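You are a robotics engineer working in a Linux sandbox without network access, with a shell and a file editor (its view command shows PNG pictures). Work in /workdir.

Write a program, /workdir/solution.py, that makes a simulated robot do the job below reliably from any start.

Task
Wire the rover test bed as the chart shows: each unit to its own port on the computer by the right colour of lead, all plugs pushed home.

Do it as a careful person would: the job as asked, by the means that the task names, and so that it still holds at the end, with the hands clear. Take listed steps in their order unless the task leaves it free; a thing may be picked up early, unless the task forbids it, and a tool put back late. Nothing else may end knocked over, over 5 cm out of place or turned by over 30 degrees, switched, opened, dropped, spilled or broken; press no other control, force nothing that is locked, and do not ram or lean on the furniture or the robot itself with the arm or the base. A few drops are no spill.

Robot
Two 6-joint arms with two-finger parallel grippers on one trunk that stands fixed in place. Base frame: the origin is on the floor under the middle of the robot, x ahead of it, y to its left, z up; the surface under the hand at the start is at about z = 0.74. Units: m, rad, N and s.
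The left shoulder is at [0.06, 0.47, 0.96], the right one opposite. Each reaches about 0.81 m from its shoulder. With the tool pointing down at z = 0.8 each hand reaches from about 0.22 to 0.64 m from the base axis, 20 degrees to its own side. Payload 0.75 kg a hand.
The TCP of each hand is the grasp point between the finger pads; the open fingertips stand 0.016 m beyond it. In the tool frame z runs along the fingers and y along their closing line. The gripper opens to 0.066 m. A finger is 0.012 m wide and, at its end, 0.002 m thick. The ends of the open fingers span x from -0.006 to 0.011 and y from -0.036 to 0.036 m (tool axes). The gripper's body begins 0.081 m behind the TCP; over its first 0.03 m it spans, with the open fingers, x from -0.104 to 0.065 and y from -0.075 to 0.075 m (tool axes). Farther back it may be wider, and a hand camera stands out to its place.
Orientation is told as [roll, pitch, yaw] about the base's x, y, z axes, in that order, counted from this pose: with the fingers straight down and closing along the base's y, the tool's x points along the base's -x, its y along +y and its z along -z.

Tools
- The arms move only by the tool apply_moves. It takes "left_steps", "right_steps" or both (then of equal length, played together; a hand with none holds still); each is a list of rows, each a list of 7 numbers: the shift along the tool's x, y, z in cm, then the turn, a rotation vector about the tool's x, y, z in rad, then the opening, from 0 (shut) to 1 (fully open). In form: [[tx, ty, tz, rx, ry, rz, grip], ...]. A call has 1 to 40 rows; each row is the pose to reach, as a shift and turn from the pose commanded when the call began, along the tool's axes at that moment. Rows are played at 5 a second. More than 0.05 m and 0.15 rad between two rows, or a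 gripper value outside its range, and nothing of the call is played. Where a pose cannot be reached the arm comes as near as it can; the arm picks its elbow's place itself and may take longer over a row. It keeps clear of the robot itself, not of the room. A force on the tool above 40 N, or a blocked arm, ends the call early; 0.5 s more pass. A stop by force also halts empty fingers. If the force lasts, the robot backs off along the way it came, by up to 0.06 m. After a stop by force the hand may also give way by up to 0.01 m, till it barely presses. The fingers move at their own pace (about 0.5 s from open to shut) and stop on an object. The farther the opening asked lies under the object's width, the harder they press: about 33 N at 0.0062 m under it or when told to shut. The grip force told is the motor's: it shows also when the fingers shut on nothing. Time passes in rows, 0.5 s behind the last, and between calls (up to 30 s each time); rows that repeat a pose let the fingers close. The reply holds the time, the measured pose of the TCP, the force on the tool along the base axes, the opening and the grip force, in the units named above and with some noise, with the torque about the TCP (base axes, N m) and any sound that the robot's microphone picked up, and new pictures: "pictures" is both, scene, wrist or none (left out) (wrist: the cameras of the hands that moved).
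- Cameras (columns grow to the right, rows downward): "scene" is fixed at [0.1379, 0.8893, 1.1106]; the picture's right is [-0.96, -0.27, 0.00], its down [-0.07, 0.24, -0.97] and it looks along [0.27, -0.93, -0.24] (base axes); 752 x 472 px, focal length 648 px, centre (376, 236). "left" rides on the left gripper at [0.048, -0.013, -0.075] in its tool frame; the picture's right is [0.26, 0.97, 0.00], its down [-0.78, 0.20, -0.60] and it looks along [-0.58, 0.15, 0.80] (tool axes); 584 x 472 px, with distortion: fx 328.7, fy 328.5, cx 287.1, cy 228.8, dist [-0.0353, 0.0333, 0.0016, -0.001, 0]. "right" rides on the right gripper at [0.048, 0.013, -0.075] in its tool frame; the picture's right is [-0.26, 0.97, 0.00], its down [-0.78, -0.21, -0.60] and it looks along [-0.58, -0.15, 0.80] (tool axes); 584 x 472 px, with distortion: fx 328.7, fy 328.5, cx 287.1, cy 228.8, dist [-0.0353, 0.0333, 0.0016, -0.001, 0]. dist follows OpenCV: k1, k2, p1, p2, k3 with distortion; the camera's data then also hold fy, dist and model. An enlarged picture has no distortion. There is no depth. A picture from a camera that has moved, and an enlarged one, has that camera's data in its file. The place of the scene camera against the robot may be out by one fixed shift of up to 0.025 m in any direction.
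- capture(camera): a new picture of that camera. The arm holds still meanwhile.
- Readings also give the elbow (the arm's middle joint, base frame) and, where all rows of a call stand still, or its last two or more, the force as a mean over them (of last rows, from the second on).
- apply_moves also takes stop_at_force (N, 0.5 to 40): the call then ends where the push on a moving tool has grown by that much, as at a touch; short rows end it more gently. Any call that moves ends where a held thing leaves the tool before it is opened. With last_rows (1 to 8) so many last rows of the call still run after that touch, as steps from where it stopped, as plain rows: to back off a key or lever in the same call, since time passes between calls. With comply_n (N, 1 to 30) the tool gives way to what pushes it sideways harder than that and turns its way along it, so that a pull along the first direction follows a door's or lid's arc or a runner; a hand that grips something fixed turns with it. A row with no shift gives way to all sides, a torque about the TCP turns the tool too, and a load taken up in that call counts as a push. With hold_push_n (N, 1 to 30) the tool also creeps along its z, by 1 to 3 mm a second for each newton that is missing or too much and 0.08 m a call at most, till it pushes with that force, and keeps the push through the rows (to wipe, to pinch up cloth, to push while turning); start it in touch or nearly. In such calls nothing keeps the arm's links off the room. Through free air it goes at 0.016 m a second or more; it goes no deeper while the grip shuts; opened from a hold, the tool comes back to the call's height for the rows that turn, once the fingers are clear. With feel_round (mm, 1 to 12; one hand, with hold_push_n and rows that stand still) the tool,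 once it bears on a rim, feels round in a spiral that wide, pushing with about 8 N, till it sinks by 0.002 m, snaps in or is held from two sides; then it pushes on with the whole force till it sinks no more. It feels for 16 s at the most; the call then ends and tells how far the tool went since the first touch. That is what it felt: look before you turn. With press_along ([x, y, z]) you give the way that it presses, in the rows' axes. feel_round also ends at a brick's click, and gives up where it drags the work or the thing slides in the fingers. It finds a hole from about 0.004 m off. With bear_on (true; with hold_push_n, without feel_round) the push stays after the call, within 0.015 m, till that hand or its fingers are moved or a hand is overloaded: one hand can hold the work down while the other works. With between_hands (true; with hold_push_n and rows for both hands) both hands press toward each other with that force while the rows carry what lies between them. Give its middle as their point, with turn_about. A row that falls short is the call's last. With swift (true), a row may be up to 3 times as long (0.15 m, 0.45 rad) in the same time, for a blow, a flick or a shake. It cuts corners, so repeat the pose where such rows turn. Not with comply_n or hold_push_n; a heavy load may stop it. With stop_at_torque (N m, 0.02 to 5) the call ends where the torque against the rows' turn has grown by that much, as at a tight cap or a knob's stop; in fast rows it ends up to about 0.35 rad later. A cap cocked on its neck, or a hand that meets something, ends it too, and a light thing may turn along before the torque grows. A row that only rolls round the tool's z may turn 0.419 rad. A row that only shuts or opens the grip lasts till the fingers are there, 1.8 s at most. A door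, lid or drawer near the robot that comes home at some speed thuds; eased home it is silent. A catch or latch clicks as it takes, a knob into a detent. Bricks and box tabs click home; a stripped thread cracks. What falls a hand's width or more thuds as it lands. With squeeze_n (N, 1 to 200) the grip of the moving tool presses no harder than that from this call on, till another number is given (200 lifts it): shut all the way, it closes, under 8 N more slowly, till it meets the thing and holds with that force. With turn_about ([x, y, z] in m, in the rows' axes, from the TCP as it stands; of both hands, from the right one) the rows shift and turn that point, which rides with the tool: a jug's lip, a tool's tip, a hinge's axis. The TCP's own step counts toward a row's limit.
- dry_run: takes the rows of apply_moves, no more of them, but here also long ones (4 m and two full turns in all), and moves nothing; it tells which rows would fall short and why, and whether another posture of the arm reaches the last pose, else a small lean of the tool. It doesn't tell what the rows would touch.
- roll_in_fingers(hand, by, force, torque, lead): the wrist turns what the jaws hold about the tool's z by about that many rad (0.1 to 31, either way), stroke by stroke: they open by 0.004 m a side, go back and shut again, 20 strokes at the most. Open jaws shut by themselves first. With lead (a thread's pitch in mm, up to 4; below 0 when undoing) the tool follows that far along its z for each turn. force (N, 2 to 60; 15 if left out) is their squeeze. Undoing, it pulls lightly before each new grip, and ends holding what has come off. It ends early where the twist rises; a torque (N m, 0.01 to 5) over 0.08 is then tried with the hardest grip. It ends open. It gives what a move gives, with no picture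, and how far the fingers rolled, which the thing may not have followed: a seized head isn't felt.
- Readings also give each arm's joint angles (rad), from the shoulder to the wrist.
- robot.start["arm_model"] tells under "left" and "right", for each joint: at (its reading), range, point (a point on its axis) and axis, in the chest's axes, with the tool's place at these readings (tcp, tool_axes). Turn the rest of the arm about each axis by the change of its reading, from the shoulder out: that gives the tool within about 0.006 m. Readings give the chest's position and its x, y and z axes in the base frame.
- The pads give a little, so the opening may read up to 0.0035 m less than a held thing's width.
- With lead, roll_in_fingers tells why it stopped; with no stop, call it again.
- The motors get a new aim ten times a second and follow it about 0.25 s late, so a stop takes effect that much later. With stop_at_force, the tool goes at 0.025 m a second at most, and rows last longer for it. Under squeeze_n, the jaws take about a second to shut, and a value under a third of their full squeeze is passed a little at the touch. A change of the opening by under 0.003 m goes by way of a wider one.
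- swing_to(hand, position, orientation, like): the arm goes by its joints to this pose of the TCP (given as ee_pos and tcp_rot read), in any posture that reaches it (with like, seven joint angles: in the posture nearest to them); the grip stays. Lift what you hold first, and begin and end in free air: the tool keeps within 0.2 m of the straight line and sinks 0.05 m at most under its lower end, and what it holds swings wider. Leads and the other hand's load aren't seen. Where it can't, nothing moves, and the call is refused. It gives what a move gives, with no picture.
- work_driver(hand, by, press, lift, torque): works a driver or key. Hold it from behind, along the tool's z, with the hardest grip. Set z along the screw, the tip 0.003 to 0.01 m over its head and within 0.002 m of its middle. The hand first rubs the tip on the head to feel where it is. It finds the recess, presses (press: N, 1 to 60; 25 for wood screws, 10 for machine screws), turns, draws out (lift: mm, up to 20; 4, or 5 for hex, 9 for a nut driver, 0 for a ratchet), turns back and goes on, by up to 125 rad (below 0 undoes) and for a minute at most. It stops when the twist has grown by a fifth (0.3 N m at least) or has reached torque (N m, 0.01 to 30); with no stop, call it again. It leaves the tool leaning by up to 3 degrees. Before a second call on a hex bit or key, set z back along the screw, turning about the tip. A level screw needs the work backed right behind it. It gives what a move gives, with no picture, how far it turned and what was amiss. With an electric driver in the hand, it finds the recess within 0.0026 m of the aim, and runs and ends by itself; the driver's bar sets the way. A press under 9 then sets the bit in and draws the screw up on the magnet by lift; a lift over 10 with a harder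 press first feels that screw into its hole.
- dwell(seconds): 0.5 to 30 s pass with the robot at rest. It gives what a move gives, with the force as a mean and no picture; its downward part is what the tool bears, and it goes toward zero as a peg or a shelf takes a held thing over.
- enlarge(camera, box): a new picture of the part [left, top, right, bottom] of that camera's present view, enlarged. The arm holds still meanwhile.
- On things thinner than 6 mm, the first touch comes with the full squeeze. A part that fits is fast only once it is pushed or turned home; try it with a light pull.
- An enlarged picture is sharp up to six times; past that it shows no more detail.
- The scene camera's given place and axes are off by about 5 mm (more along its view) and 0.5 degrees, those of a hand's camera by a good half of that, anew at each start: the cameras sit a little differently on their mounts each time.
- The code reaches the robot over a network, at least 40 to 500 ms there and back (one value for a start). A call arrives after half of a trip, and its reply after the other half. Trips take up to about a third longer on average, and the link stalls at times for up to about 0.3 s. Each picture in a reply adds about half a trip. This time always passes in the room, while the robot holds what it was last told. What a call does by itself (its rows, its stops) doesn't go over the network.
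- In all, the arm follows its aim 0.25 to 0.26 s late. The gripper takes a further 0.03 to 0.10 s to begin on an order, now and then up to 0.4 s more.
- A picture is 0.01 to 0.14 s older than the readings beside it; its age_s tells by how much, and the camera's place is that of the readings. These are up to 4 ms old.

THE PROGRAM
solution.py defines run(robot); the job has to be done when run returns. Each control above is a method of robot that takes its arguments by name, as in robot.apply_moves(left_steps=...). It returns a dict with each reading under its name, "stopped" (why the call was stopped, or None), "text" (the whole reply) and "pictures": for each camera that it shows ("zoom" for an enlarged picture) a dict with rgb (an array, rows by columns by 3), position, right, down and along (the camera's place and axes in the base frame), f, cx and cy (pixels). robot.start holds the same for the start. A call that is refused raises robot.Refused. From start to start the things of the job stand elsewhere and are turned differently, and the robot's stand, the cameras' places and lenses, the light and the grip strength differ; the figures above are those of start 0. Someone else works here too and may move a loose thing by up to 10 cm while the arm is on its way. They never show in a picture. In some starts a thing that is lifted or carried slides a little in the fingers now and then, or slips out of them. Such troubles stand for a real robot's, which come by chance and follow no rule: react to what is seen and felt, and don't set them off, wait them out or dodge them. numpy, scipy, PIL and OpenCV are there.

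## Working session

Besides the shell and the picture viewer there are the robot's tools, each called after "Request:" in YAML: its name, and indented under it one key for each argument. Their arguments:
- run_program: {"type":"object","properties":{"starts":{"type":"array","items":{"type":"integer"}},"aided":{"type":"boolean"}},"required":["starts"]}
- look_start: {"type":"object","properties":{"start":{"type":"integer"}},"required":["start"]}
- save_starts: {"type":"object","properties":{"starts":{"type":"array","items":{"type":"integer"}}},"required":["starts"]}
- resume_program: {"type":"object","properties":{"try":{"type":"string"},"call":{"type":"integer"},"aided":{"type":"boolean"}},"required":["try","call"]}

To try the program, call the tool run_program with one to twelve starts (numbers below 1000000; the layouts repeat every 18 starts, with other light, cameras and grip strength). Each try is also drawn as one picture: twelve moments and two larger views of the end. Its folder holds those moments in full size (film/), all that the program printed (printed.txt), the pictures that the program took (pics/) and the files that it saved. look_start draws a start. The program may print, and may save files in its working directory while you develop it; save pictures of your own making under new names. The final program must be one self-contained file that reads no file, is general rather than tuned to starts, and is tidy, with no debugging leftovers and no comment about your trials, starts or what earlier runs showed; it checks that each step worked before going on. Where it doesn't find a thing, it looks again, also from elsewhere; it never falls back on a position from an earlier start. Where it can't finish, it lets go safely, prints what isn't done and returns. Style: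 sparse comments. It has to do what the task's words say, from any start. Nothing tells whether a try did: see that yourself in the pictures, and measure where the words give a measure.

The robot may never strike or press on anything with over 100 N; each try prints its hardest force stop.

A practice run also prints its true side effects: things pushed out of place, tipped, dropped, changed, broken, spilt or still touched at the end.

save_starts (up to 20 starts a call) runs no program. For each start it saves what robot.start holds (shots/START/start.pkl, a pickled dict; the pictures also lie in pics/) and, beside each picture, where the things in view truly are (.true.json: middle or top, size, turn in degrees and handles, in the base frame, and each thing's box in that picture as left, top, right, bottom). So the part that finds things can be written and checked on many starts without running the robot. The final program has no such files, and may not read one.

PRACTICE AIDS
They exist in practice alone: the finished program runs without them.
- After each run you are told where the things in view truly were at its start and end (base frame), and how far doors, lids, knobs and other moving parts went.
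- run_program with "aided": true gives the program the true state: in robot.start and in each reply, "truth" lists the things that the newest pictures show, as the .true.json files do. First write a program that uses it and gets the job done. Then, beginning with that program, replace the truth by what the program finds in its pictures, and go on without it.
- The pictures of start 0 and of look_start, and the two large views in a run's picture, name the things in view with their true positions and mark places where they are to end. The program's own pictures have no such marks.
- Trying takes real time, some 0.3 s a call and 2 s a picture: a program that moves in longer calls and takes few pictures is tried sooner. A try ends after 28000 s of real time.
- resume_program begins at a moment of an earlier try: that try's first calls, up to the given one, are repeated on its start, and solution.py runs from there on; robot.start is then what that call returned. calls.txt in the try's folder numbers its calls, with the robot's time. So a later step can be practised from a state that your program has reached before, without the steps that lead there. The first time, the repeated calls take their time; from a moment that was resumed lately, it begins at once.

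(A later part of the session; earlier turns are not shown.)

Request:
run_program:
  starts: [94,97,83,85,88,107,108,111,152,117,105,86]

```text
start 94: the program ran to its end; ended at 519 s after 309 calls; force stops 0; side effects: none; picture: runs/036_start94/film.png
truly, at the start (base frame, m): blue lead middle [0.381, 0.017, 0.743]; blue plug middle [0.487, 0.074, 0.747], turned -94.0 degrees; blue plug middle [0.478, -0.056, 0.747], turned -94.0 degrees; red lead middle [0.345, 0.218, 0.743]; red plug middle [0.432, 0.299, 0.747], turned -80.0 degrees; red plug middle [0.455, 0.171, 0.747], turned -80.0 degrees; green lead middle [0.284, -0.148, 0.743]; green plug middle [0.325, -0.036, 0.747], turned -53.0 degrees; green plug middle [0.403, -0.141, 0.747], turned -53.0 degrees; yellow lead middle [0.277, 0.157, 0.744]; yellow plug middle [0.377, 0.224, 0.747], turned -89.0 degrees; yellow plug middle [0.378, 0.094, 0.747], turned -89.0 degrees
truly, at the end (base frame, m): blue lead middle [0.422, 0.203, 0.76]; blue plug middle [0.522, 0.26, 0.78], turned -89.0 degrees; blue plug middle [0.522, 0.149, 0.78], turned -90.0 degrees; red lead middle [0.447, 0.238, 0.771]; red plug middle [0.521, 0.375, 0.78], turned -90.0 degrees; red plug middle [0.521, 0.103, 0.78], turned -91.0 degrees; green lead middle [0.448, -0.079, 0.767]; green plug middle [0.52, 0.057, 0.78], turned -89.0 degrees; green plug middle [0.52, -0.215, 0.78], turned -91.0 degrees; yellow lead middle [0.422, -0.043, 0.761]; yellow plug middle [0.521, 0.011, 0.78], turned -90.0 degrees; yellow plug middle [0.521, -0.1, 0.78], turned -89.0 degrees
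All eight plugs are home.

start 97: the program ran to its end; ended at 616 s after 347 calls; force stops 0; side effects: none; picture: runs/036_start97/film.png
truly, at the start (base frame, m): blue lead middle [0.3, -0.064, 0.744]; blue plug middle [0.338, 0.06, 0.747], turned -48.0 degrees; blue plug middle [0.424, -0.069, 0.747], turned -57.0 degrees; red lead middle [0.364, 0.335, 0.743]; red plug middle [0.408, 0.446, 0.747], turned -54.0 degrees; red plug middle [0.483, 0.34, 0.747], turned -54.0 degrees; green lead middle [0.286, -0.067, 0.743]; green plug middle [0.399, -0.023, 0.747], turned -96.0 degrees; green plug middle [0.372, -0.147, 0.747], turned -101.0 degrees; yellow lead middle [0.346, 0.266, 0.744]; yellow plug middle [0.464, 0.279, 0.747], turned -117.0 degrees; yellow plug middle [0.408, 0.162, 0.747], turned -117.0 degrees
truly, at the end (base frame, m): blue lead middle [0.422, 0.203, 0.76]; blue plug middle [0.522, 0.26, 0.78], turned -90.0 degrees; blue plug middle [0.522, 0.149, 0.78], turned -90.0 degrees; red lead middle [0.447, 0.238, 0.77]; red plug middle [0.521, 0.375, 0.78], turned -90.0 degrees; red plug middle [0.521, 0.104, 0.78], turned -91.0 degrees; green lead middle [0.449, -0.078, 0.767]; green plug middle [0.52, 0.057, 0.78], turned -90.0 degrees; green plug middle [0.52, -0.215, 0.78], turned -91.0 degrees; yellow lead middle [0.484, 0.054, 0.775]; yellow plug middle [0.519, 0.123, 0.753], turned -113.0 degrees; yellow plug middle [0.52, -0.099, 0.78], turned -93.0 degrees
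The yellow plug is not home in DRIVE on the computer.
The yellow plug is not home in MOTOR on the motor.
Not done: the yellow plug is not home in DRIVE on the computer.

start 83: the program ran to its end; ended at 524 s after 309 calls; force stops 0; side effects: none; picture: runs/036_start83/film.png
truly, at the start (base frame, m): blue lead middle [0.397, -0.046, 0.743]; blue plug middle [0.493, 0.016, 0.747], turned -84.0 degrees; blue plug middle [0.506, -0.114, 0.747], turned -84.0 degrees; red lead middle [0.338, 0.387, 0.743]; red plug middle [0.411, 0.482, 0.747], turned -71.0 degrees; red plug middle [0.454, 0.359, 0.747], turned -71.0 degrees; green lead middle [0.348, -0.222, 0.743]; green plug middle [0.412, -0.122, 0.747], turned -65.0 degrees; green plug middle [0.466, -0.24, 0.747], turned -65.0 degrees; yellow lead middle [0.39, 0.167, 0.743]; yellow plug middle [0.504, 0.206, 0.747], turned -104.0 degrees; yellow plug middle [0.472, 0.079, 0.747], turned -104.0 degrees
truly, at the end (base frame, m): blue lead middle [0.423, 0.268, 0.761]; blue plug middle [0.522, 0.31, 0.78], turned -90.0 degrees; blue plug middle [0.522, 0.199, 0.78], turned -90.0 degrees; red lead middle [0.447, 0.289, 0.771]; red plug middle [0.521, 0.425, 0.78], turned -90.0 degrees; red plug middle [0.52, 0.153, 0.78], turned -91.0 degrees; green lead middle [0.448, -0.029, 0.771]; green plug middle [0.52, 0.107, 0.78], turned -89.0 degrees; green plug middle [0.521, -0.165, 0.78], turned -90.0 degrees; yellow lead middle [0.422, 0.006, 0.76]; yellow plug middle [0.521, 0.061, 0.78], turned -90.0 degrees; yellow plug middle [0.521, -0.05, 0.78], turned -90.0 degrees
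All eight plugs are home.

start 85: the program ran to its end; ended at 545 s after 331 calls; force stops 0; side effects: none; picture: runs/036_start85/film.png
truly, at the start (base frame, m): blue lead middle [0.305, 0.046, 0.743]; blue plug middle [0.425, 0.056, 0.747], turned -118.0 degrees; blue plug middle [0.364, -0.059, 0.747], turned -118.0 degrees; red lead middle [0.324, 0.391, 0.743]; red plug middle [0.427, 0.452, 0.747], turned -93.0 degrees; red plug middle [0.422, 0.322, 0.747], turned -93.0 degrees; green lead middle [0.391, -0.156, 0.743]; green plug middle [0.504, -0.116, 0.747], turned -104.0 degrees; green plug middle [0.472, -0.243, 0.747], turned -104.0 degrees; yellow lead middle [0.334, 0.202, 0.743]; yellow plug middle [0.436, 0.265, 0.747], turned -91.0 degrees; yellow plug middle [0.433, 0.135, 0.747], turned -91.0 degrees
truly, at the end (base frame, m): blue lead middle [0.422, 0.205, 0.76]; blue plug middle [0.522, 0.26, 0.78], turned -90.0 degrees; blue plug middle [0.522, 0.149, 0.78], turned -90.0 degrees; red lead middle [0.447, 0.239, 0.771]; red plug middle [0.521, 0.375, 0.78], turned -90.0 degrees; red plug middle [0.521, 0.103, 0.78], turned -90.0 degrees; green lead middle [0.449, -0.079, 0.766]; green plug middle [0.52, 0.057, 0.78], turned -90.0 degrees; green plug middle [0.521, -0.215, 0.78], turned -90.0 degrees; yellow lead middle [0.422, -0.043, 0.761]; yellow plug middle [0.521, 0.011, 0.781], turned -90.0 degrees; yellow plug middle [0.521, -0.1, 0.78], turned -90.0 degrees
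All eight plugs are home.

start 88: the program ran to its end; ended at 538 s after 327 calls; force stops 0; side effects: none; picture: runs/036_start88/film.png
truly, at the start (base frame, m): blue lead middle [0.364, -0.125, 0.743]; blue plug middle [0.472, -0.07, 0.747], turned -95.0 degrees; blue plug middle [0.459, -0.199, 0.747], turned -95.0 degrees; red lead middle [0.237, 0.111, 0.741]; red plug middle [0.312, 0.206, 0.747], turned -73.0 degrees; red plug middle [0.354, 0.073, 0.749], turned -76.0 degrees; green lead middle [0.342, -0.343, 0.743]; green plug middle [0.433, -0.265, 0.747], turned -83.0 degrees; green plug middle [0.45, -0.394, 0.747], turned -83.0 degrees; yellow lead middle [0.303, 0.004, 0.743]; yellow plug middle [0.419, 0.036, 0.747], turned -109.0 degrees; yellow plug middle [0.377, -0.087, 0.747], turned -107.0 degrees
truly, at the end (base frame, m): blue lead middle [0.422, 0.102, 0.76]; blue plug middle [0.522, 0.16, 0.78], turned -90.0 degrees; blue plug middle [0.522, 0.049, 0.78], turned -90.0 degrees; red lead middle [0.447, 0.139, 0.771]; red plug middle [0.521, 0.275, 0.78], turned -90.0 degrees; red plug middle [0.521, 0.003, 0.78], turned -90.0 degrees; green lead middle [0.448, -0.179, 0.771]; green plug middle [0.52, -0.043, 0.78], turned -90.0 degrees; green plug middle [0.52, -0.315, 0.78], turned -90.0 degrees; yellow lead middle [0.422, -0.144, 0.759]; yellow plug middle [0.521, -0.089, 0.78], turned -91.0 degrees; yellow plug middle [0.521, -0.2, 0.78], turned -90.0 degrees
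All eight plugs are home.

start 107: the program ran to its end; ended at 489 s after 303 calls; force stops 0; side effects: none; picture: runs/036_start107/film.png
truly, at the start (base frame, m): blue lead middle [0.32, -0.132, 0.743]; blue plug middle [0.412, -0.054, 0.747], turned -82.0 degrees; blue plug middle [0.431, -0.183, 0.747], turned -82.0 degrees; red lead middle [0.388, 0.199, 0.743]; red plug middle [0.506, 0.211, 0.747], turned -117.0 degrees; red plug middle [0.448, 0.095, 0.747], turned -118.0 degrees; green lead middle [0.381, -0.29, 0.743]; green plug middle [0.5, -0.3, 0.747], turned -128.0 degrees; green plug middle [0.421, -0.402, 0.747], turned -128.0 degrees; yellow lead middle [0.319, 0.096, 0.744]; yellow plug middle [0.413, 0.171, 0.747], turned -84.0 degrees; yellow plug middle [0.425, 0.041, 0.747], turned -85.0 degrees; wiring chart middle [0.76, 0.063, 0.873], turned -90.0 degrees
truly, at the end (base frame, m): blue lead middle [0.424, 0.104, 0.756]; blue plug middle [0.522, 0.16, 0.779], turned -90.0 degrees; blue plug middle [0.522, 0.049, 0.78], turned -90.0 degrees; red lead middle [0.448, 0.139, 0.769]; red plug middle [0.521, 0.275, 0.78], turned -90.0 degrees; red plug middle [0.521, 0.003, 0.78], turned -90.0 degrees; green lead middle [0.448, -0.179, 0.767]; green plug middle [0.52, -0.043, 0.78], turned -89.0 degrees; green plug middle [0.52, -0.315, 0.78], turned -90.0 degrees; yellow lead middle [0.422, -0.143, 0.761]; yellow plug middle [0.52, -0.089, 0.781], turned -89.0 degrees; yellow plug middle [0.521, -0.2, 0.78], turned -90.0 degrees
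All eight plugs are home.

start 108: the program ran to its end; ended at 502 s after 335 calls; force stops 0; side effects: none; picture: runs/036_start108/film.png
truly, at the start (base frame, m): blue lead middle [0.254, -0.024, 0.746]; blue plug middle [0.343, 0.059, 0.747], turned -80.0 degrees; blue plug middle [0.367, -0.069, 0.747], turned -79.0 degrees; red lead middle [0.314, 0.267, 0.743]; red plug middle [0.426, 0.31, 0.747], turned -102.0 degrees; red plug middle [0.399, 0.183, 0.747], turned -102.0 degrees; green lead middle [0.324, -0.081, 0.743]; green plug middle [0.431, -0.028, 0.747], turned -97.0 degrees; green plug middle [0.416, -0.157, 0.747], turned -97.0 degrees; yellow lead middle [0.261, 0.072, 0.743]; yellow plug middle [0.358, 0.142, 0.747], turned -87.0 degrees; yellow plug middle [0.364, 0.012, 0.747], turned -87.0 degrees; wiring chart middle [0.733, 0.111, 0.873], turned -93.0 degrees
truly, at the end (base frame, m): blue lead middle [0.371, 0.195, 0.762]; blue plug middle [0.472, 0.26, 0.78], turned -90.0 degrees; blue plug middle [0.472, 0.149, 0.78], turned -90.0 degrees; red lead middle [0.398, 0.239, 0.767]; red plug middle [0.47, 0.375, 0.781], turned -90.0 degrees; red plug middle [0.471, 0.103, 0.78], turned -90.0 degrees; green lead middle [0.397, -0.079, 0.77]; green plug middle [0.47, 0.057, 0.78], turned -88.0 degrees; green plug middle [0.471, -0.215, 0.78], turned -90.0 degrees; yellow lead middle [0.372, -0.033, 0.759]; yellow plug middle [0.471, 0.011, 0.78], turned -90.0 degrees; yellow plug middle [0.471, -0.099, 0.78], turned -92.0 degrees
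All eight plugs are home.

start 111: the program ran to its end; ended at 660 s after 446 calls; force stops 0; side effects: none; picture: runs/036_start111/film.png
truly, at the start (base frame, m): blue lead middle [0.357, 0.023, 0.743]; blue plug middle [0.455, 0.093, 0.747], turned -87.0 degrees; blue plug middle [0.462, -0.037, 0.747], turned -87.0 degrees; red lead middle [0.266, 0.374, 0.743]; red plug middle [0.344, 0.47, 0.747], turned -64.0 degrees; red plug middle [0.368, 0.365, 0.747], turned -57.0 degrees; green lead middle [0.25, -0.004, 0.742]; green plug middle [0.361, 0.04, 0.747], turned -102.0 degrees; green plug middle [0.335, -0.087, 0.747], turned -101.0 degrees; yellow lead middle [0.348, 0.252, 0.743]; yellow plug middle [0.461, 0.302, 0.747], turned -92.0 degrees; yellow plug middle [0.434, 0.179, 0.747], turned -96.0 degrees
truly, at the end (base frame, m): blue lead middle [0.466, 0.192, 0.768]; blue plug middle [0.522, 0.31, 0.78], turned -90.0 degrees; blue plug middle [0.522, 0.198, 0.78], turned -88.0 degrees; red lead middle [0.448, 0.289, 0.767]; red plug middle [0.521, 0.425, 0.78], turned -90.0 degrees; red plug middle [0.521, 0.153, 0.78], turned -91.0 degrees; green lead middle [0.451, -0.03, 0.759]; green plug middle [0.52, 0.107, 0.78], turned -90.0 degrees; green plug middle [0.52, -0.165, 0.78], turned -91.0 degrees; yellow lead middle [0.435, 0.037, 0.76]; yellow plug middle [0.52, 0.062, 0.781], turned -93.0 degrees; yellow plug middle [0.521, -0.05, 0.78], turned -90.0 degrees
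A step did not work: another lead lies between the fingers.
The blue plug is not home in CAMERA on the camera.
A step did not work: the fingers did not close on the blue plug alone.
A step did not work: the fingers did not close on the blue plug alone.
The blue plug is not home in CAMERA on the computer.
All eight plugs are home.

start 152: the program ran to its end; ended at 1456 s after 732 calls; force stops 0; side effects: none; picture: runs/036_start152/film.png
truly, at the start (base frame, m): blue lead middle [0.372, -0.136, 0.743]; blue plug middle [0.448, -0.064, 0.747], turned -71.0 degrees; blue plug middle [0.491, -0.187, 0.747], turned -71.0 degrees; red lead middle [0.261, 0.133, 0.743]; red plug middle [0.338, 0.224, 0.747], turned -73.0 degrees; red plug middle [0.376, 0.099, 0.747], turned -74.0 degrees; green lead middle [0.317, -0.15, 0.744]; green plug middle [0.438, -0.126, 0.747], turned -114.0 degrees; green plug middle [0.384, -0.245, 0.747], turned -114.0 degrees; yellow lead middle [0.265, 0.003, 0.743]; yellow plug middle [0.379, 0.042, 0.747], turned -104.0 degrees; yellow plug middle [0.347, -0.084, 0.747], turned -104.0 degrees
truly, at the end (base frame, m): blue lead middle [0.4, 0.059, 0.754]; blue plug middle [0.522, 0.16, 0.781], turned -90.0 degrees; blue plug middle [0.432, -0.034, 0.749], turned 127.0 degrees; red lead middle [0.447, 0.134, 0.761]; red plug middle [0.52, 0.274, 0.78], turned -88.0 degrees; red plug middle [0.52, 0.004, 0.78], turned -92.0 degrees; green lead middle [0.45, -0.176, 0.765]; green plug middle [0.52, -0.043, 0.78], turned -90.0 degrees; green plug middle [0.52, -0.315, 0.78], turned -91.0 degrees; yellow lead middle [0.431, -0.115, 0.765]; yellow plug middle [0.521, -0.089, 0.78], turned -91.0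 degrees; yellow plug middle [0.521, -0.2, 0.78], turned -91.0 degrees
A step did not work: the arm was stopped on its way.
A step did not work: the blue plug does not lie as it was seen.
A step did not work: the blue plug does not lie as it was seen.
A step did not work: the blue cable is not where it was seen.
A step did not work: the blue plug does not lie as it was seen.
A step did not work: the fingers did not close on the blue plug alone.
A step did not work: the blue plug has slid in the fingers.
A step did not work: a pose is out of reach.
A step did not work: the blue cable is not where it was seen.
A step did not work: a pose is out of reach.
A step did not work: the blue cable is not where it was seen.
The blue plug is not home in CAMERA on the camera.
A step did not work: the fingers did not close on the blue plug alone.
A step did not work: the fingers did not close on the blue plug alone.
The red plug is not home in BATTERY on the battery.
Not done: the blue plug is not home in CAMERA on the computer.

start 117: the program ran to its end; ended at 410 s after 297 calls; force stops 0; side effects: none; picture: runs/036_start117/film.png
truly, at the start (base frame, m): blue lead middle [0.336, -0.146, 0.743]; blue plug middle [0.427, -0.066, 0.747], turned -81.0 degrees; blue plug middle [0.447, -0.194, 0.747], turned -81.0 degrees; red lead middle [0.387, 0.144, 0.744]; red plug middle [0.446, 0.246, 0.747], turned -67.0 degrees; red plug middle [0.511, 0.124, 0.747], turned -68.0 degrees; green lead middle [0.426, -0.44, 0.743]; green plug middle [0.471, -0.329, 0.747], turned -55.0 degrees; green plug middle [0.545, -0.436, 0.747], turned -55.0 degrees; yellow lead middle [0.351, 0.145, 0.743]; yellow plug middle [0.457, 0.193, 0.747], turned -99.0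 degrees; yellow plug middle [0.443, 0.064, 0.747], turned -99.0 degrees
truly, at the end (base frame, m): blue lead middle [0.421, 0.105, 0.763]; blue plug middle [0.522, 0.16, 0.78], turned -90.0 degrees; blue plug middle [0.522, 0.049, 0.781], turned -90.0 degrees; red lead middle [0.461, 0.124, 0.772]; red plug middle [0.521, 0.275, 0.78], turned -89.0 degrees; red plug middle [0.521, 0.003, 0.78], turned -90.0 degrees; green lead middle [0.449, -0.178, 0.77]; green plug middle [0.521, -0.043, 0.78], turned -90.0 degrees; green plug middle [0.521, -0.315, 0.78], turned -90.0 degrees; yellow lead middle [0.461, -0.086, 0.767]; yellow plug middle [0.52, -0.088, 0.78], turned -93.0 degrees; yellow plug middle [0.52, -0.199, 0.78], turned -93.0 degrees
All eight plugs are home.

start 105: the program ran to its end; ended at 453 s after 314 calls; force stops 0; side effects: none; picture: runs/036_start105/film.png
truly, at the start (base frame, m): blue lead middle [0.291, 0.05, 0.744]; blue plug middle [0.407, 0.085, 0.747], turned -106.0 degrees; blue plug middle [0.372, -0.04, 0.747], turned -105.0 degrees; red lead middle [0.404, 0.452, 0.743]; red plug middle [0.502, 0.521, 0.747], turned -88.0 degrees; red plug middle [0.506, 0.391, 0.747], turned -88.0 degrees; green lead middle [0.261, -0.057, 0.743]; green plug middle [0.349, 0.024, 0.747], turned -81.0 degrees; green plug middle [0.371, -0.105, 0.747], turned -81.0 degrees; yellow lead middle [0.348, 0.322, 0.743]; yellow plug middle [0.467, 0.331, 0.747], turned -119.0 degrees; yellow plug middle [0.404, 0.217, 0.747], turned -119.0 degrees
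truly, at the end (base frame, m): blue lead middle [0.422, 0.254, 0.76]; blue plug middle [0.522, 0.31, 0.78], turned -90.0 degrees; blue plug middle [0.522, 0.199, 0.78], turned -91.0 degrees; red lead middle [0.447, 0.289, 0.771]; red plug middle [0.52, 0.425, 0.78], turned -90.0 degrees; red plug middle [0.521, 0.153, 0.78], turned -90.0 degrees; green lead middle [0.447, -0.029, 0.772]; green plug middle [0.52, 0.107, 0.78], turned -89.0 degrees; green plug middle [0.52, -0.165, 0.781], turned -91.0 degrees; yellow lead middle [0.422, 0.005, 0.761]; yellow plug middle [0.521, 0.061, 0.78], turned -90.0 degrees; yellow plug middle [0.521, -0.05, 0.78], turned -90.0 degrees
All eight plugs are home.

start 86: the program ran to its end; ended at 527 s after 302 calls; force stops 0; side effects: none; picture: runs/036_start86/film.png
truly, at the start (base frame, m): blue lead middle [0.379, -0.065, 0.744]; blue plug middle [0.463, 0.003, 0.747], turned -76.0 degrees; blue plug middle [0.495, -0.123, 0.747], turned -76.0 degrees; red lead middle [0.311, 0.185, 0.743]; red plug middle [0.357, 0.295, 0.747], turned -55.0 degrees; red plug middle [0.43, 0.188, 0.747], turned -55.0 degrees; green lead middle [0.327, -0.361, 0.743]; green plug middle [0.409, -0.275, 0.747], turned -77.0 degrees; green plug middle [0.439, -0.401, 0.747], turned -77.0 degrees; yellow lead middle [0.296, -0.088, 0.743]; yellow plug middle [0.387, -0.011, 0.747], turned -83.0 degrees; yellow plug middle [0.403, -0.14, 0.747], turned -83.0 degrees
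truly, at the end (base frame, m): blue lead middle [0.425, 0.072, 0.761]; blue plug middle [0.522, 0.11, 0.78], turned -90.0 degrees; blue plug middle [0.522, -0.001, 0.78], turned -90.0 degrees; red lead middle [0.447, 0.089, 0.771]; red plug middle [0.521, 0.225, 0.78], turned -90.0 degrees; red plug middle [0.521, -0.047, 0.78], turned -90.0 degrees; green lead middle [0.447, -0.229, 0.771]; green plug middle [0.52, -0.093, 0.78], turned -90.0 degrees; green plug middle [0.52, -0.365, 0.78], turned -90.0 degrees; yellow lead middle [0.422, -0.195, 0.76]; yellow plug middle [0.521, -0.139, 0.78], turned -90.0 degrees; yellow plug middle [0.521, -0.25, 0.78], turned -90.0 degrees
All eight plugs are home.
```

```bash
cd /workdir; cp solution.py dev/old036.py; cat dev/ov.py; python3 dev/ov.py 036_start97 0 16 4
```

```text
# top-down montage of the stand views of a run: ov.py run first count [ncols]
import sys,glob,json,cv2,numpy as np
run=sys.argv[1];a,n=int(sys.argv[2]),int(sys.argv[3]);nc=int(sys.argv[4]) if len(sys.argv)>4 else 3
V={}
for f in sorted(glob.glob(f'runs/{run}/pics/*.json'),key=lambda f:int(f.split('/')[-1].split('_')[0])):
    k,side=f.split('/')[-1][:-5].split('_')[:2]
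    if side not in('left','right') or int(k)==0:continue
    j=json.load(open(f))
    if j['position'][2]>1.13 and abs(abs(j['position'][1])-.33)<.05:V[int(k)]=(side,j,f[:-5]+'.png')
pairs=[(k,V[k],V[k+1]) for k in V if k+1 in V and V[k][0]=='left']
T={int(l.split()[0]):l.split()[1] for l in open(f'runs/{run}/calls.txt') if l[0].isdigit()}
X,Y=np.mgrid[.58:.2:-.0015,.52:-.42:-.0015]
P=np.dstack([X,Y,0*X+.747]);ims=[]
print(len(pairs))
for k,*two in pairs[a:a+n]:
    out=[]
    for side,j,f in two:
        R=np.array([j['right'],j['down'],j['along']]);c=(P-j['position'])@R.T
        px=(c[...,:2]/c[...,2:]*j['f']+[j['cx'],j['cy']]).astype('f4')
        out.append(cv2.remap(cv2.imread(f),px,None,cv2.INTER_CUBIC))
    m=[cv2.morphologyEx((o.max(2)<60).astype('u1'),cv2.MORPH_CLOSE,np.ones((25,25))) for o in out]
    useR=((Y<.05)&(m[1]==0))|(m[0]>0)
    im=np.where(useR[...,None],out[1],out[0]).copy()
    cv2.putText(im,f'{k} {T.get(k)}s',(3,14),0,.5,(255,0,255),1);ims.append(im)
while len(ims)%nc:ims.append(0*ims[0])
cv2.imwrite('view/m.png',np.vstack([np.hstack(ims[i:i+nc]) for i in range(0,len(ims),nc)]))
11
```

View /workdir/view/m.png

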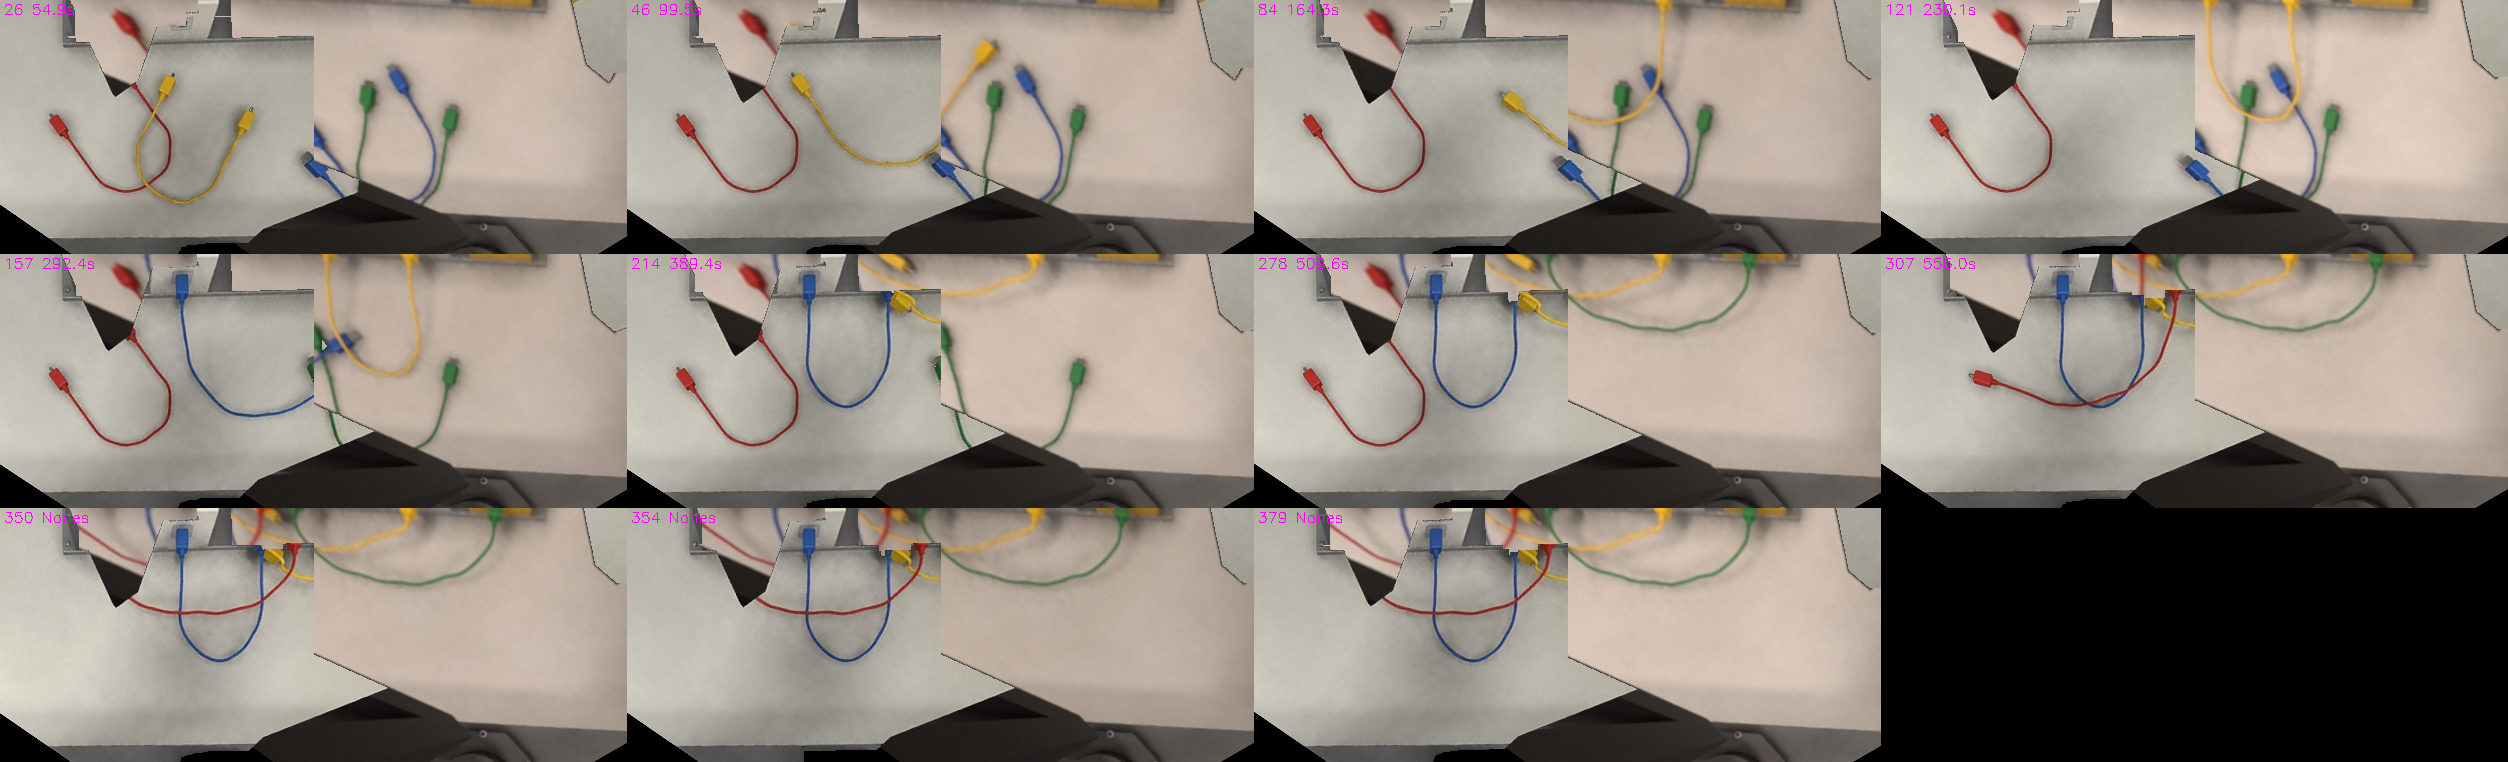

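```bash
cd /workdir; ls runs/036_start97/pics/*.png | awk -F/ '{print $NF}' | sort -n | awk -F_ '$1>=157 && $1<=235' | tr '\n' ' '; cat dev/m.py; python3 dev/m.py 4 0.75 $(ls runs/036_start97/pics/*.png | awk -F/ '{split($NF,a,"_"); if (a[1]+0>=159 && a[1]+0<=220) print}' | head -12)
```

```text
157_left.png 158_right.png 159_zoom.png 160_zoom.png 161_zoom.png 162_zoom.png 165_left.png 169_zoom.png 172_left.png 177_zoom.png 179_zoom.png 194_zoom.png 197_zoom.png 214_left.png 215_right.png 216_zoom.png 217_zoom.png 218_zoom.png 221_left.png 223_zoom.png 229_zoom.png 231_zoom.png import sys,cv2,numpy as np
def mont(fs,out,nc=3,sc=1.0,rot=False):
    ims=[cv2.imread(f) if isinstance(f,str) else f for f in fs]
    if rot: ims=[np.ascontiguousarray(i[::-1,::-1]) for i in ims]
    ims=[cv2.resize(i,None,fx=sc,fy=sc,interpolation=cv2.INTER_AREA) for i in ims]
    h=max(i.shape[0] for i in ims);w=max(i.shape[1] for i in ims)
    nr=-(-len(ims)//nc)
    M=np.zeros((nr*h,nc*w,3),np.uint8)
    for k,i in enumerate(ims):
        M[k//nc*h:k//nc*h+i.shape[0],k%nc*w:k%nc*w+i.shape[1]]=i
        if isinstance(fs[k],str): cv2.putText(M,fs[k].split('/')[-1][:-4],(k%nc*w+4,k//nc*h+14),0,.45,(255,0,255),1)
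    cv2.imwrite(out,M)
if __name__=='__main__':
    a=sys.argv[1:]
    rot=a[0]=='-r'
    if rot:a=a[1:]
    mont(a[2:],'view/m.png',int(a[0]),float(a[1]),rot)
```

View /workdir/view/m.png

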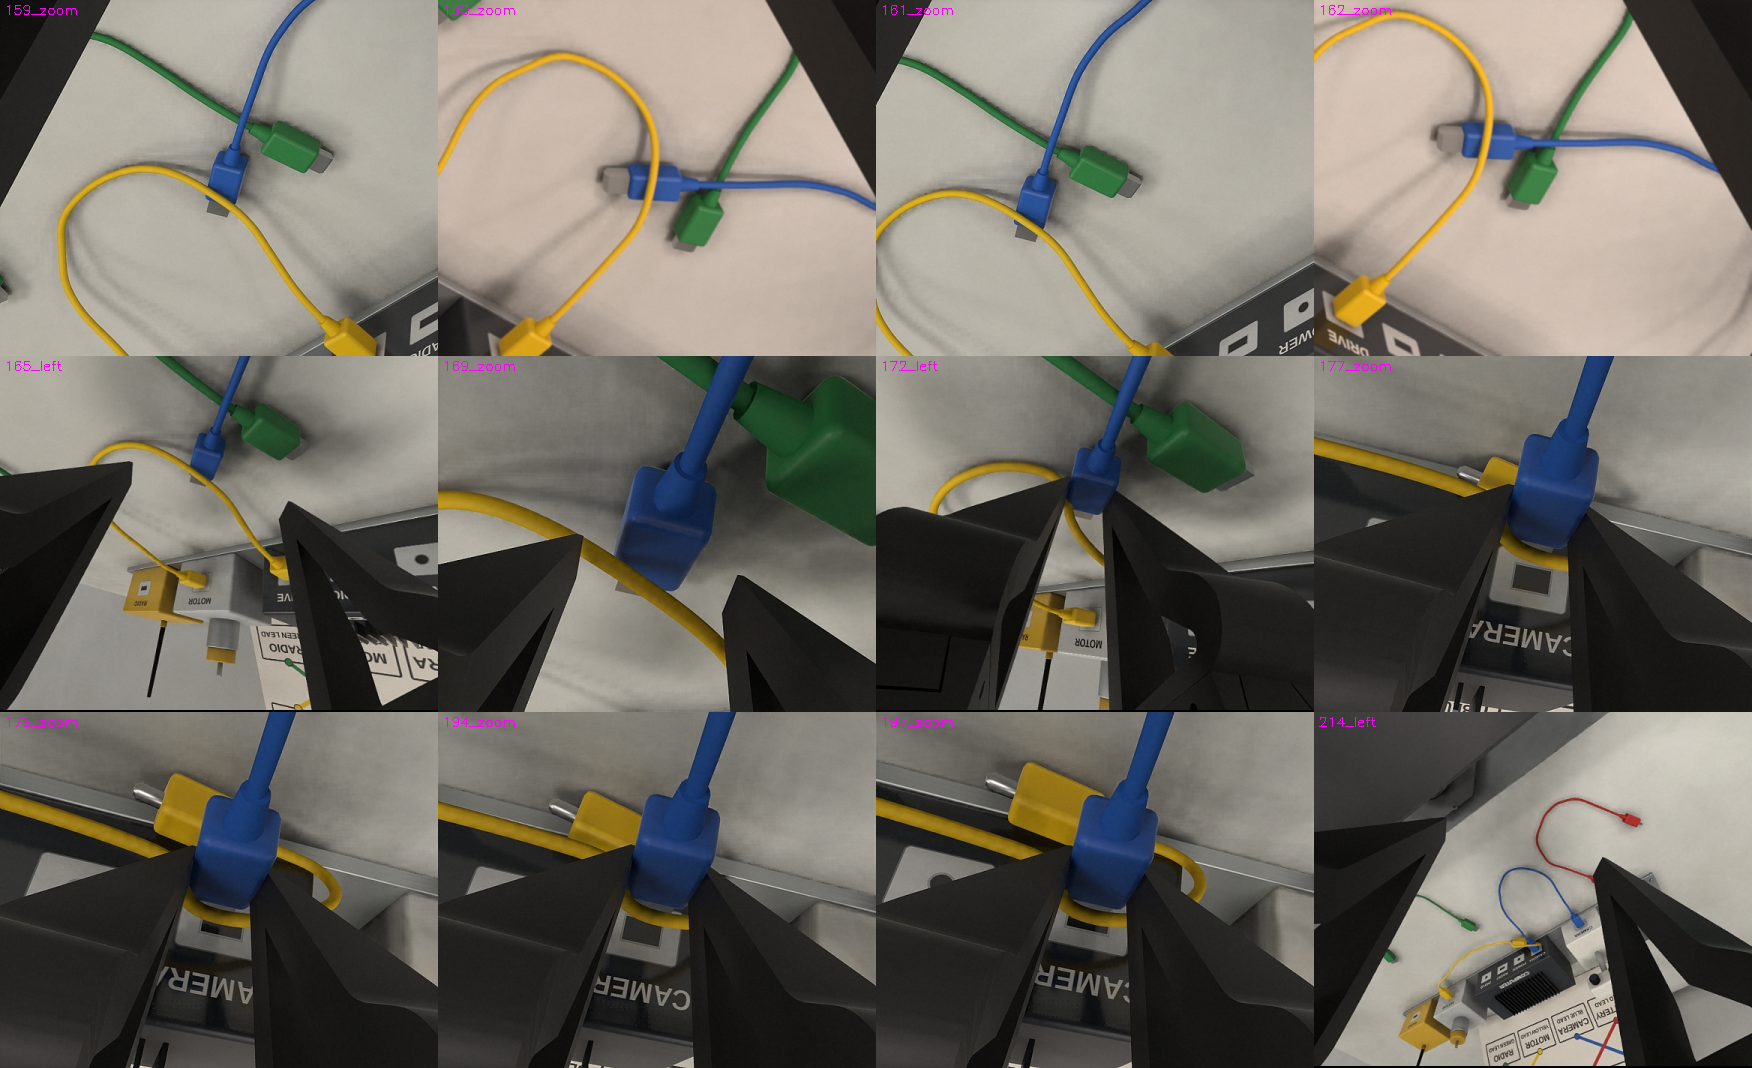

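```bash
cd /workdir; python3 dev/ov.py 036_start152 0 24 4
```

```text
32
```

View /workdir/view/m.png

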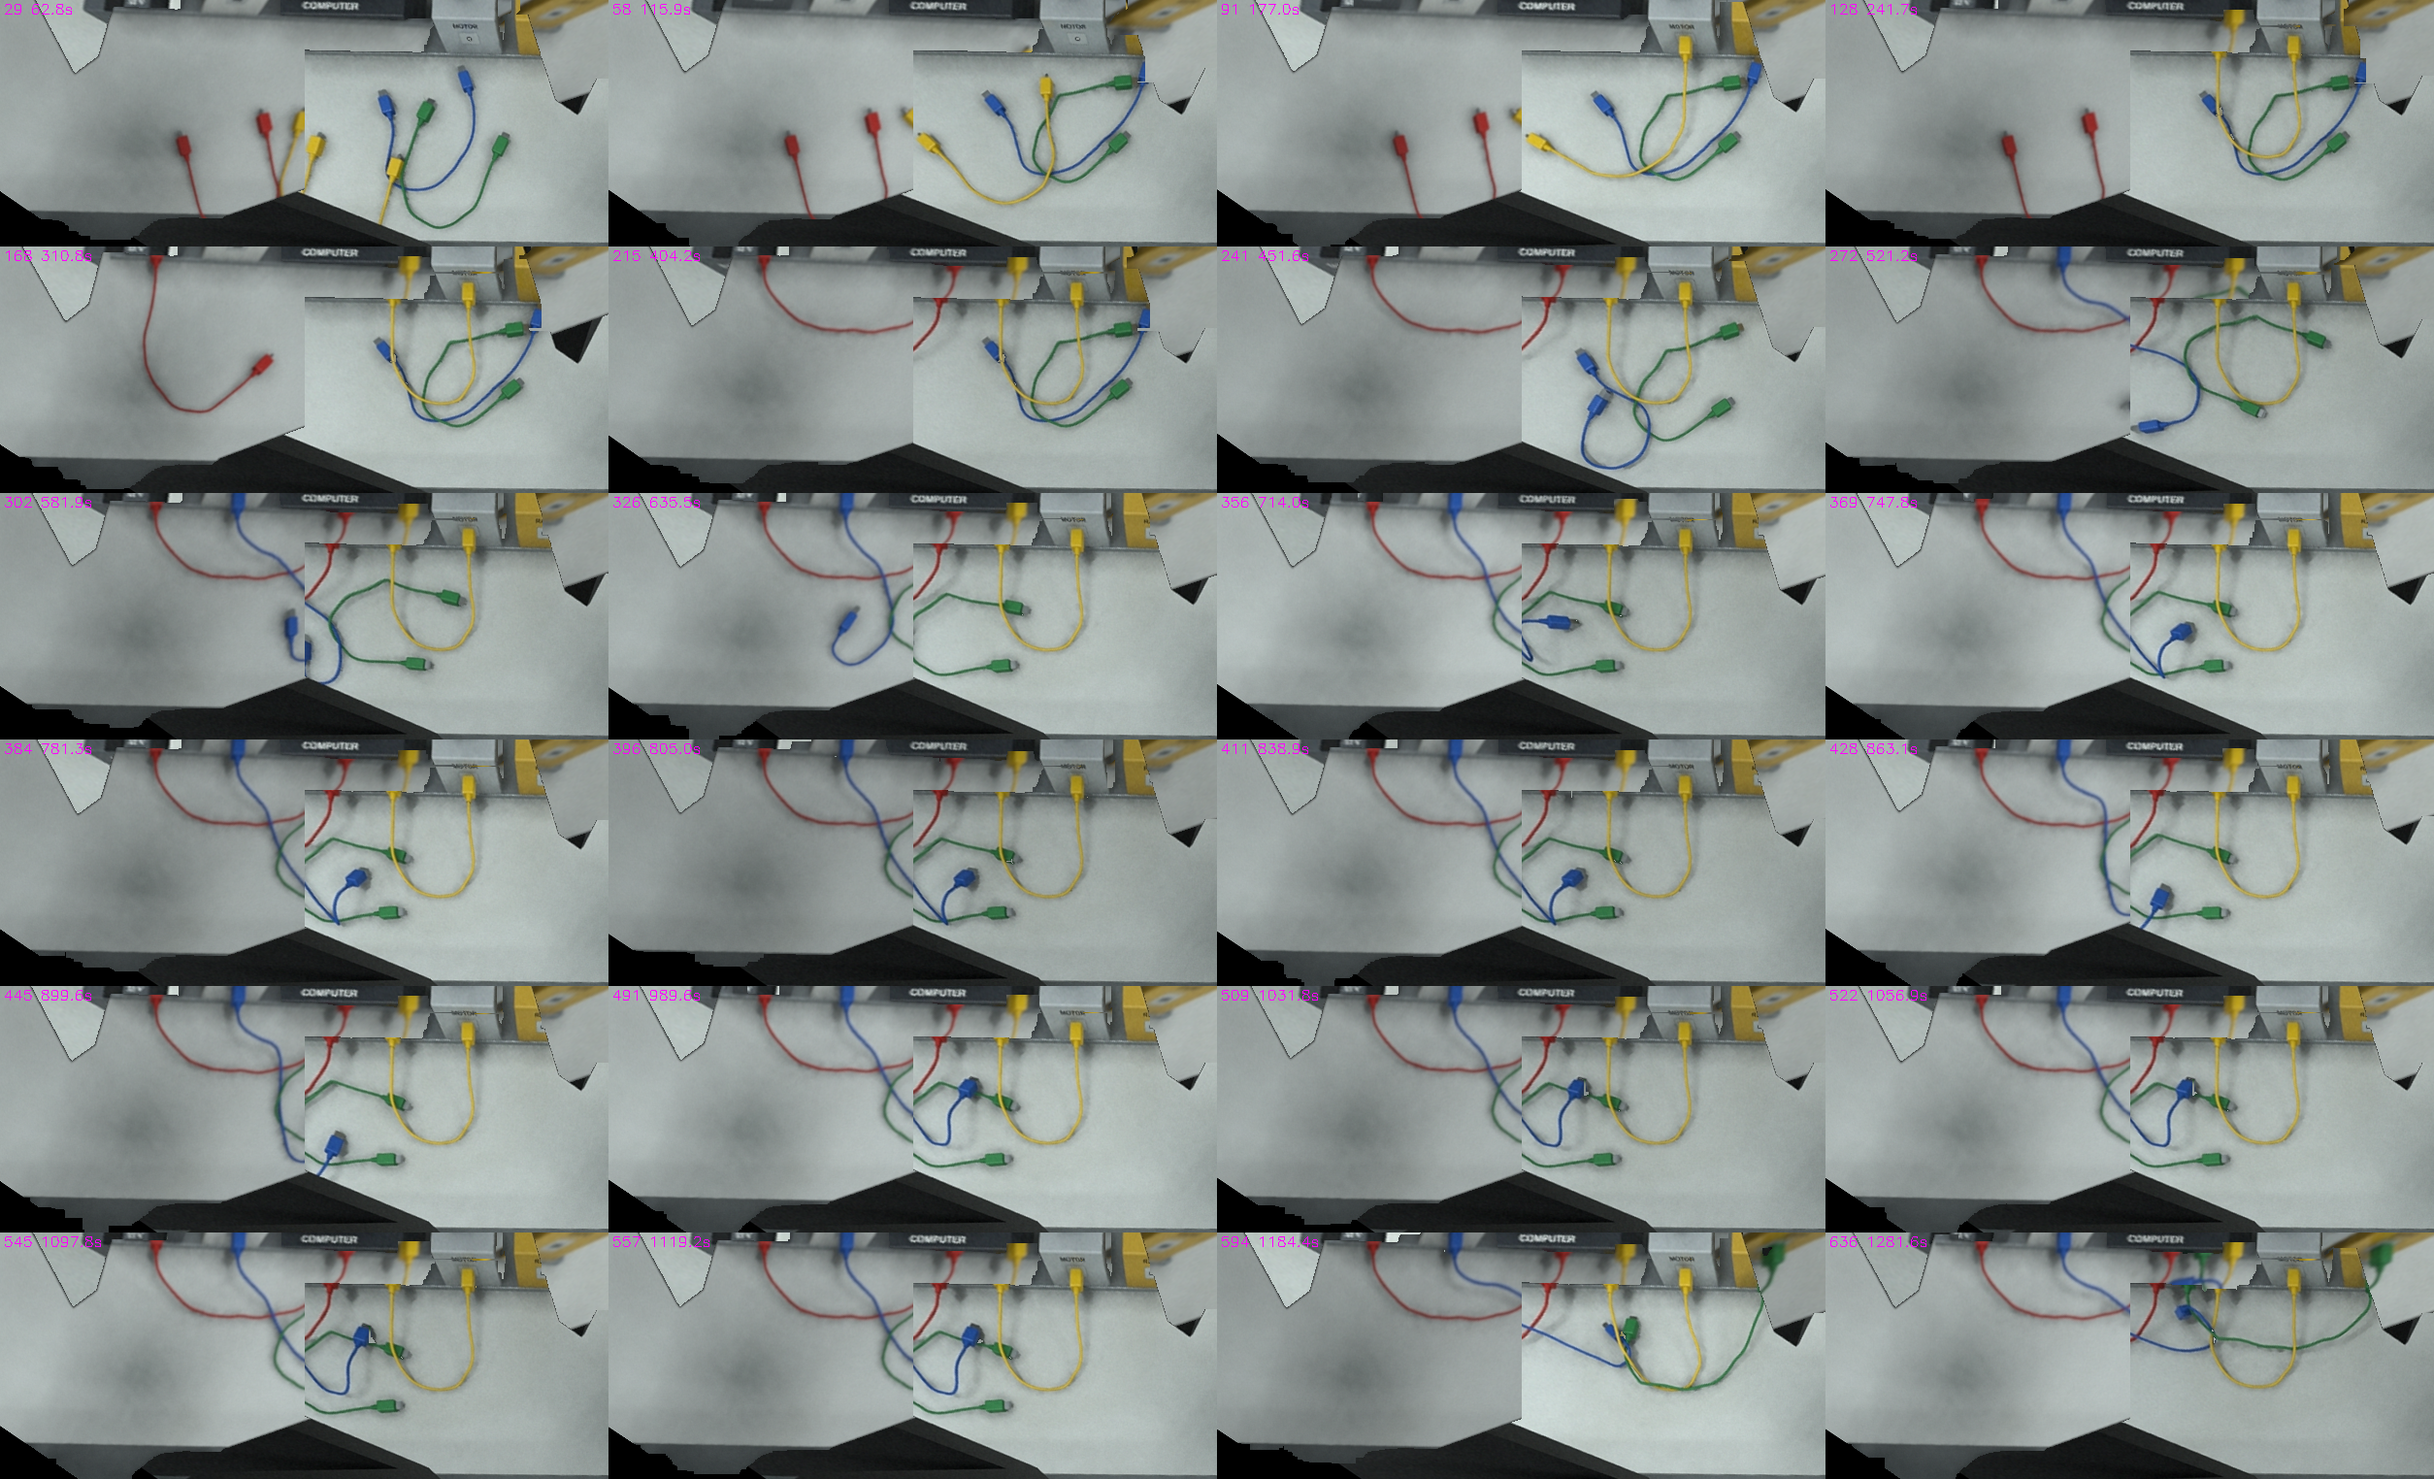

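```bash
cd /workdir; sed -n 215,241p runs/036_start152/calls.txt | tr '\n' ';'; echo; python3 dev/m.py 4 0.75 $(ls runs/036_start152/pics/*.png | awk -F/ '{split($NF,a,"_"); k=a[1]+0; if ((k>=36 && k<=57)||(k>=219&&k<=240)) print}' | head -12)
```

```text
215 404.2 s apply_moves;216 405.8 s apply_moves;217 408.0 s apply_moves;218 411.6 s apply_moves;219 413.5 s apply_moves;220 414.1 s enlarge;221 416.6 s apply_moves;222 417.1 s enlarge;223 419.2 s apply_moves;224 420.9 s apply_moves;225 422.2 s apply_moves;226 423.6 s apply_moves;227 425.1 s apply_moves;228 426.6 s apply_moves;229 428.0 s apply_moves;230 429.3 s apply_moves;231 431.2 s apply_moves;232 433.4 s apply_moves;233 437.1 s apply_moves;234 437.7 s capture;235 438.9 s capture;236 442.1 s enlarge;237 443.7 s enlarge;238 444.9 s enlarge;239 445.7 s enlarge;240 451.1 s apply_moves;241 451.6 s capture;
```

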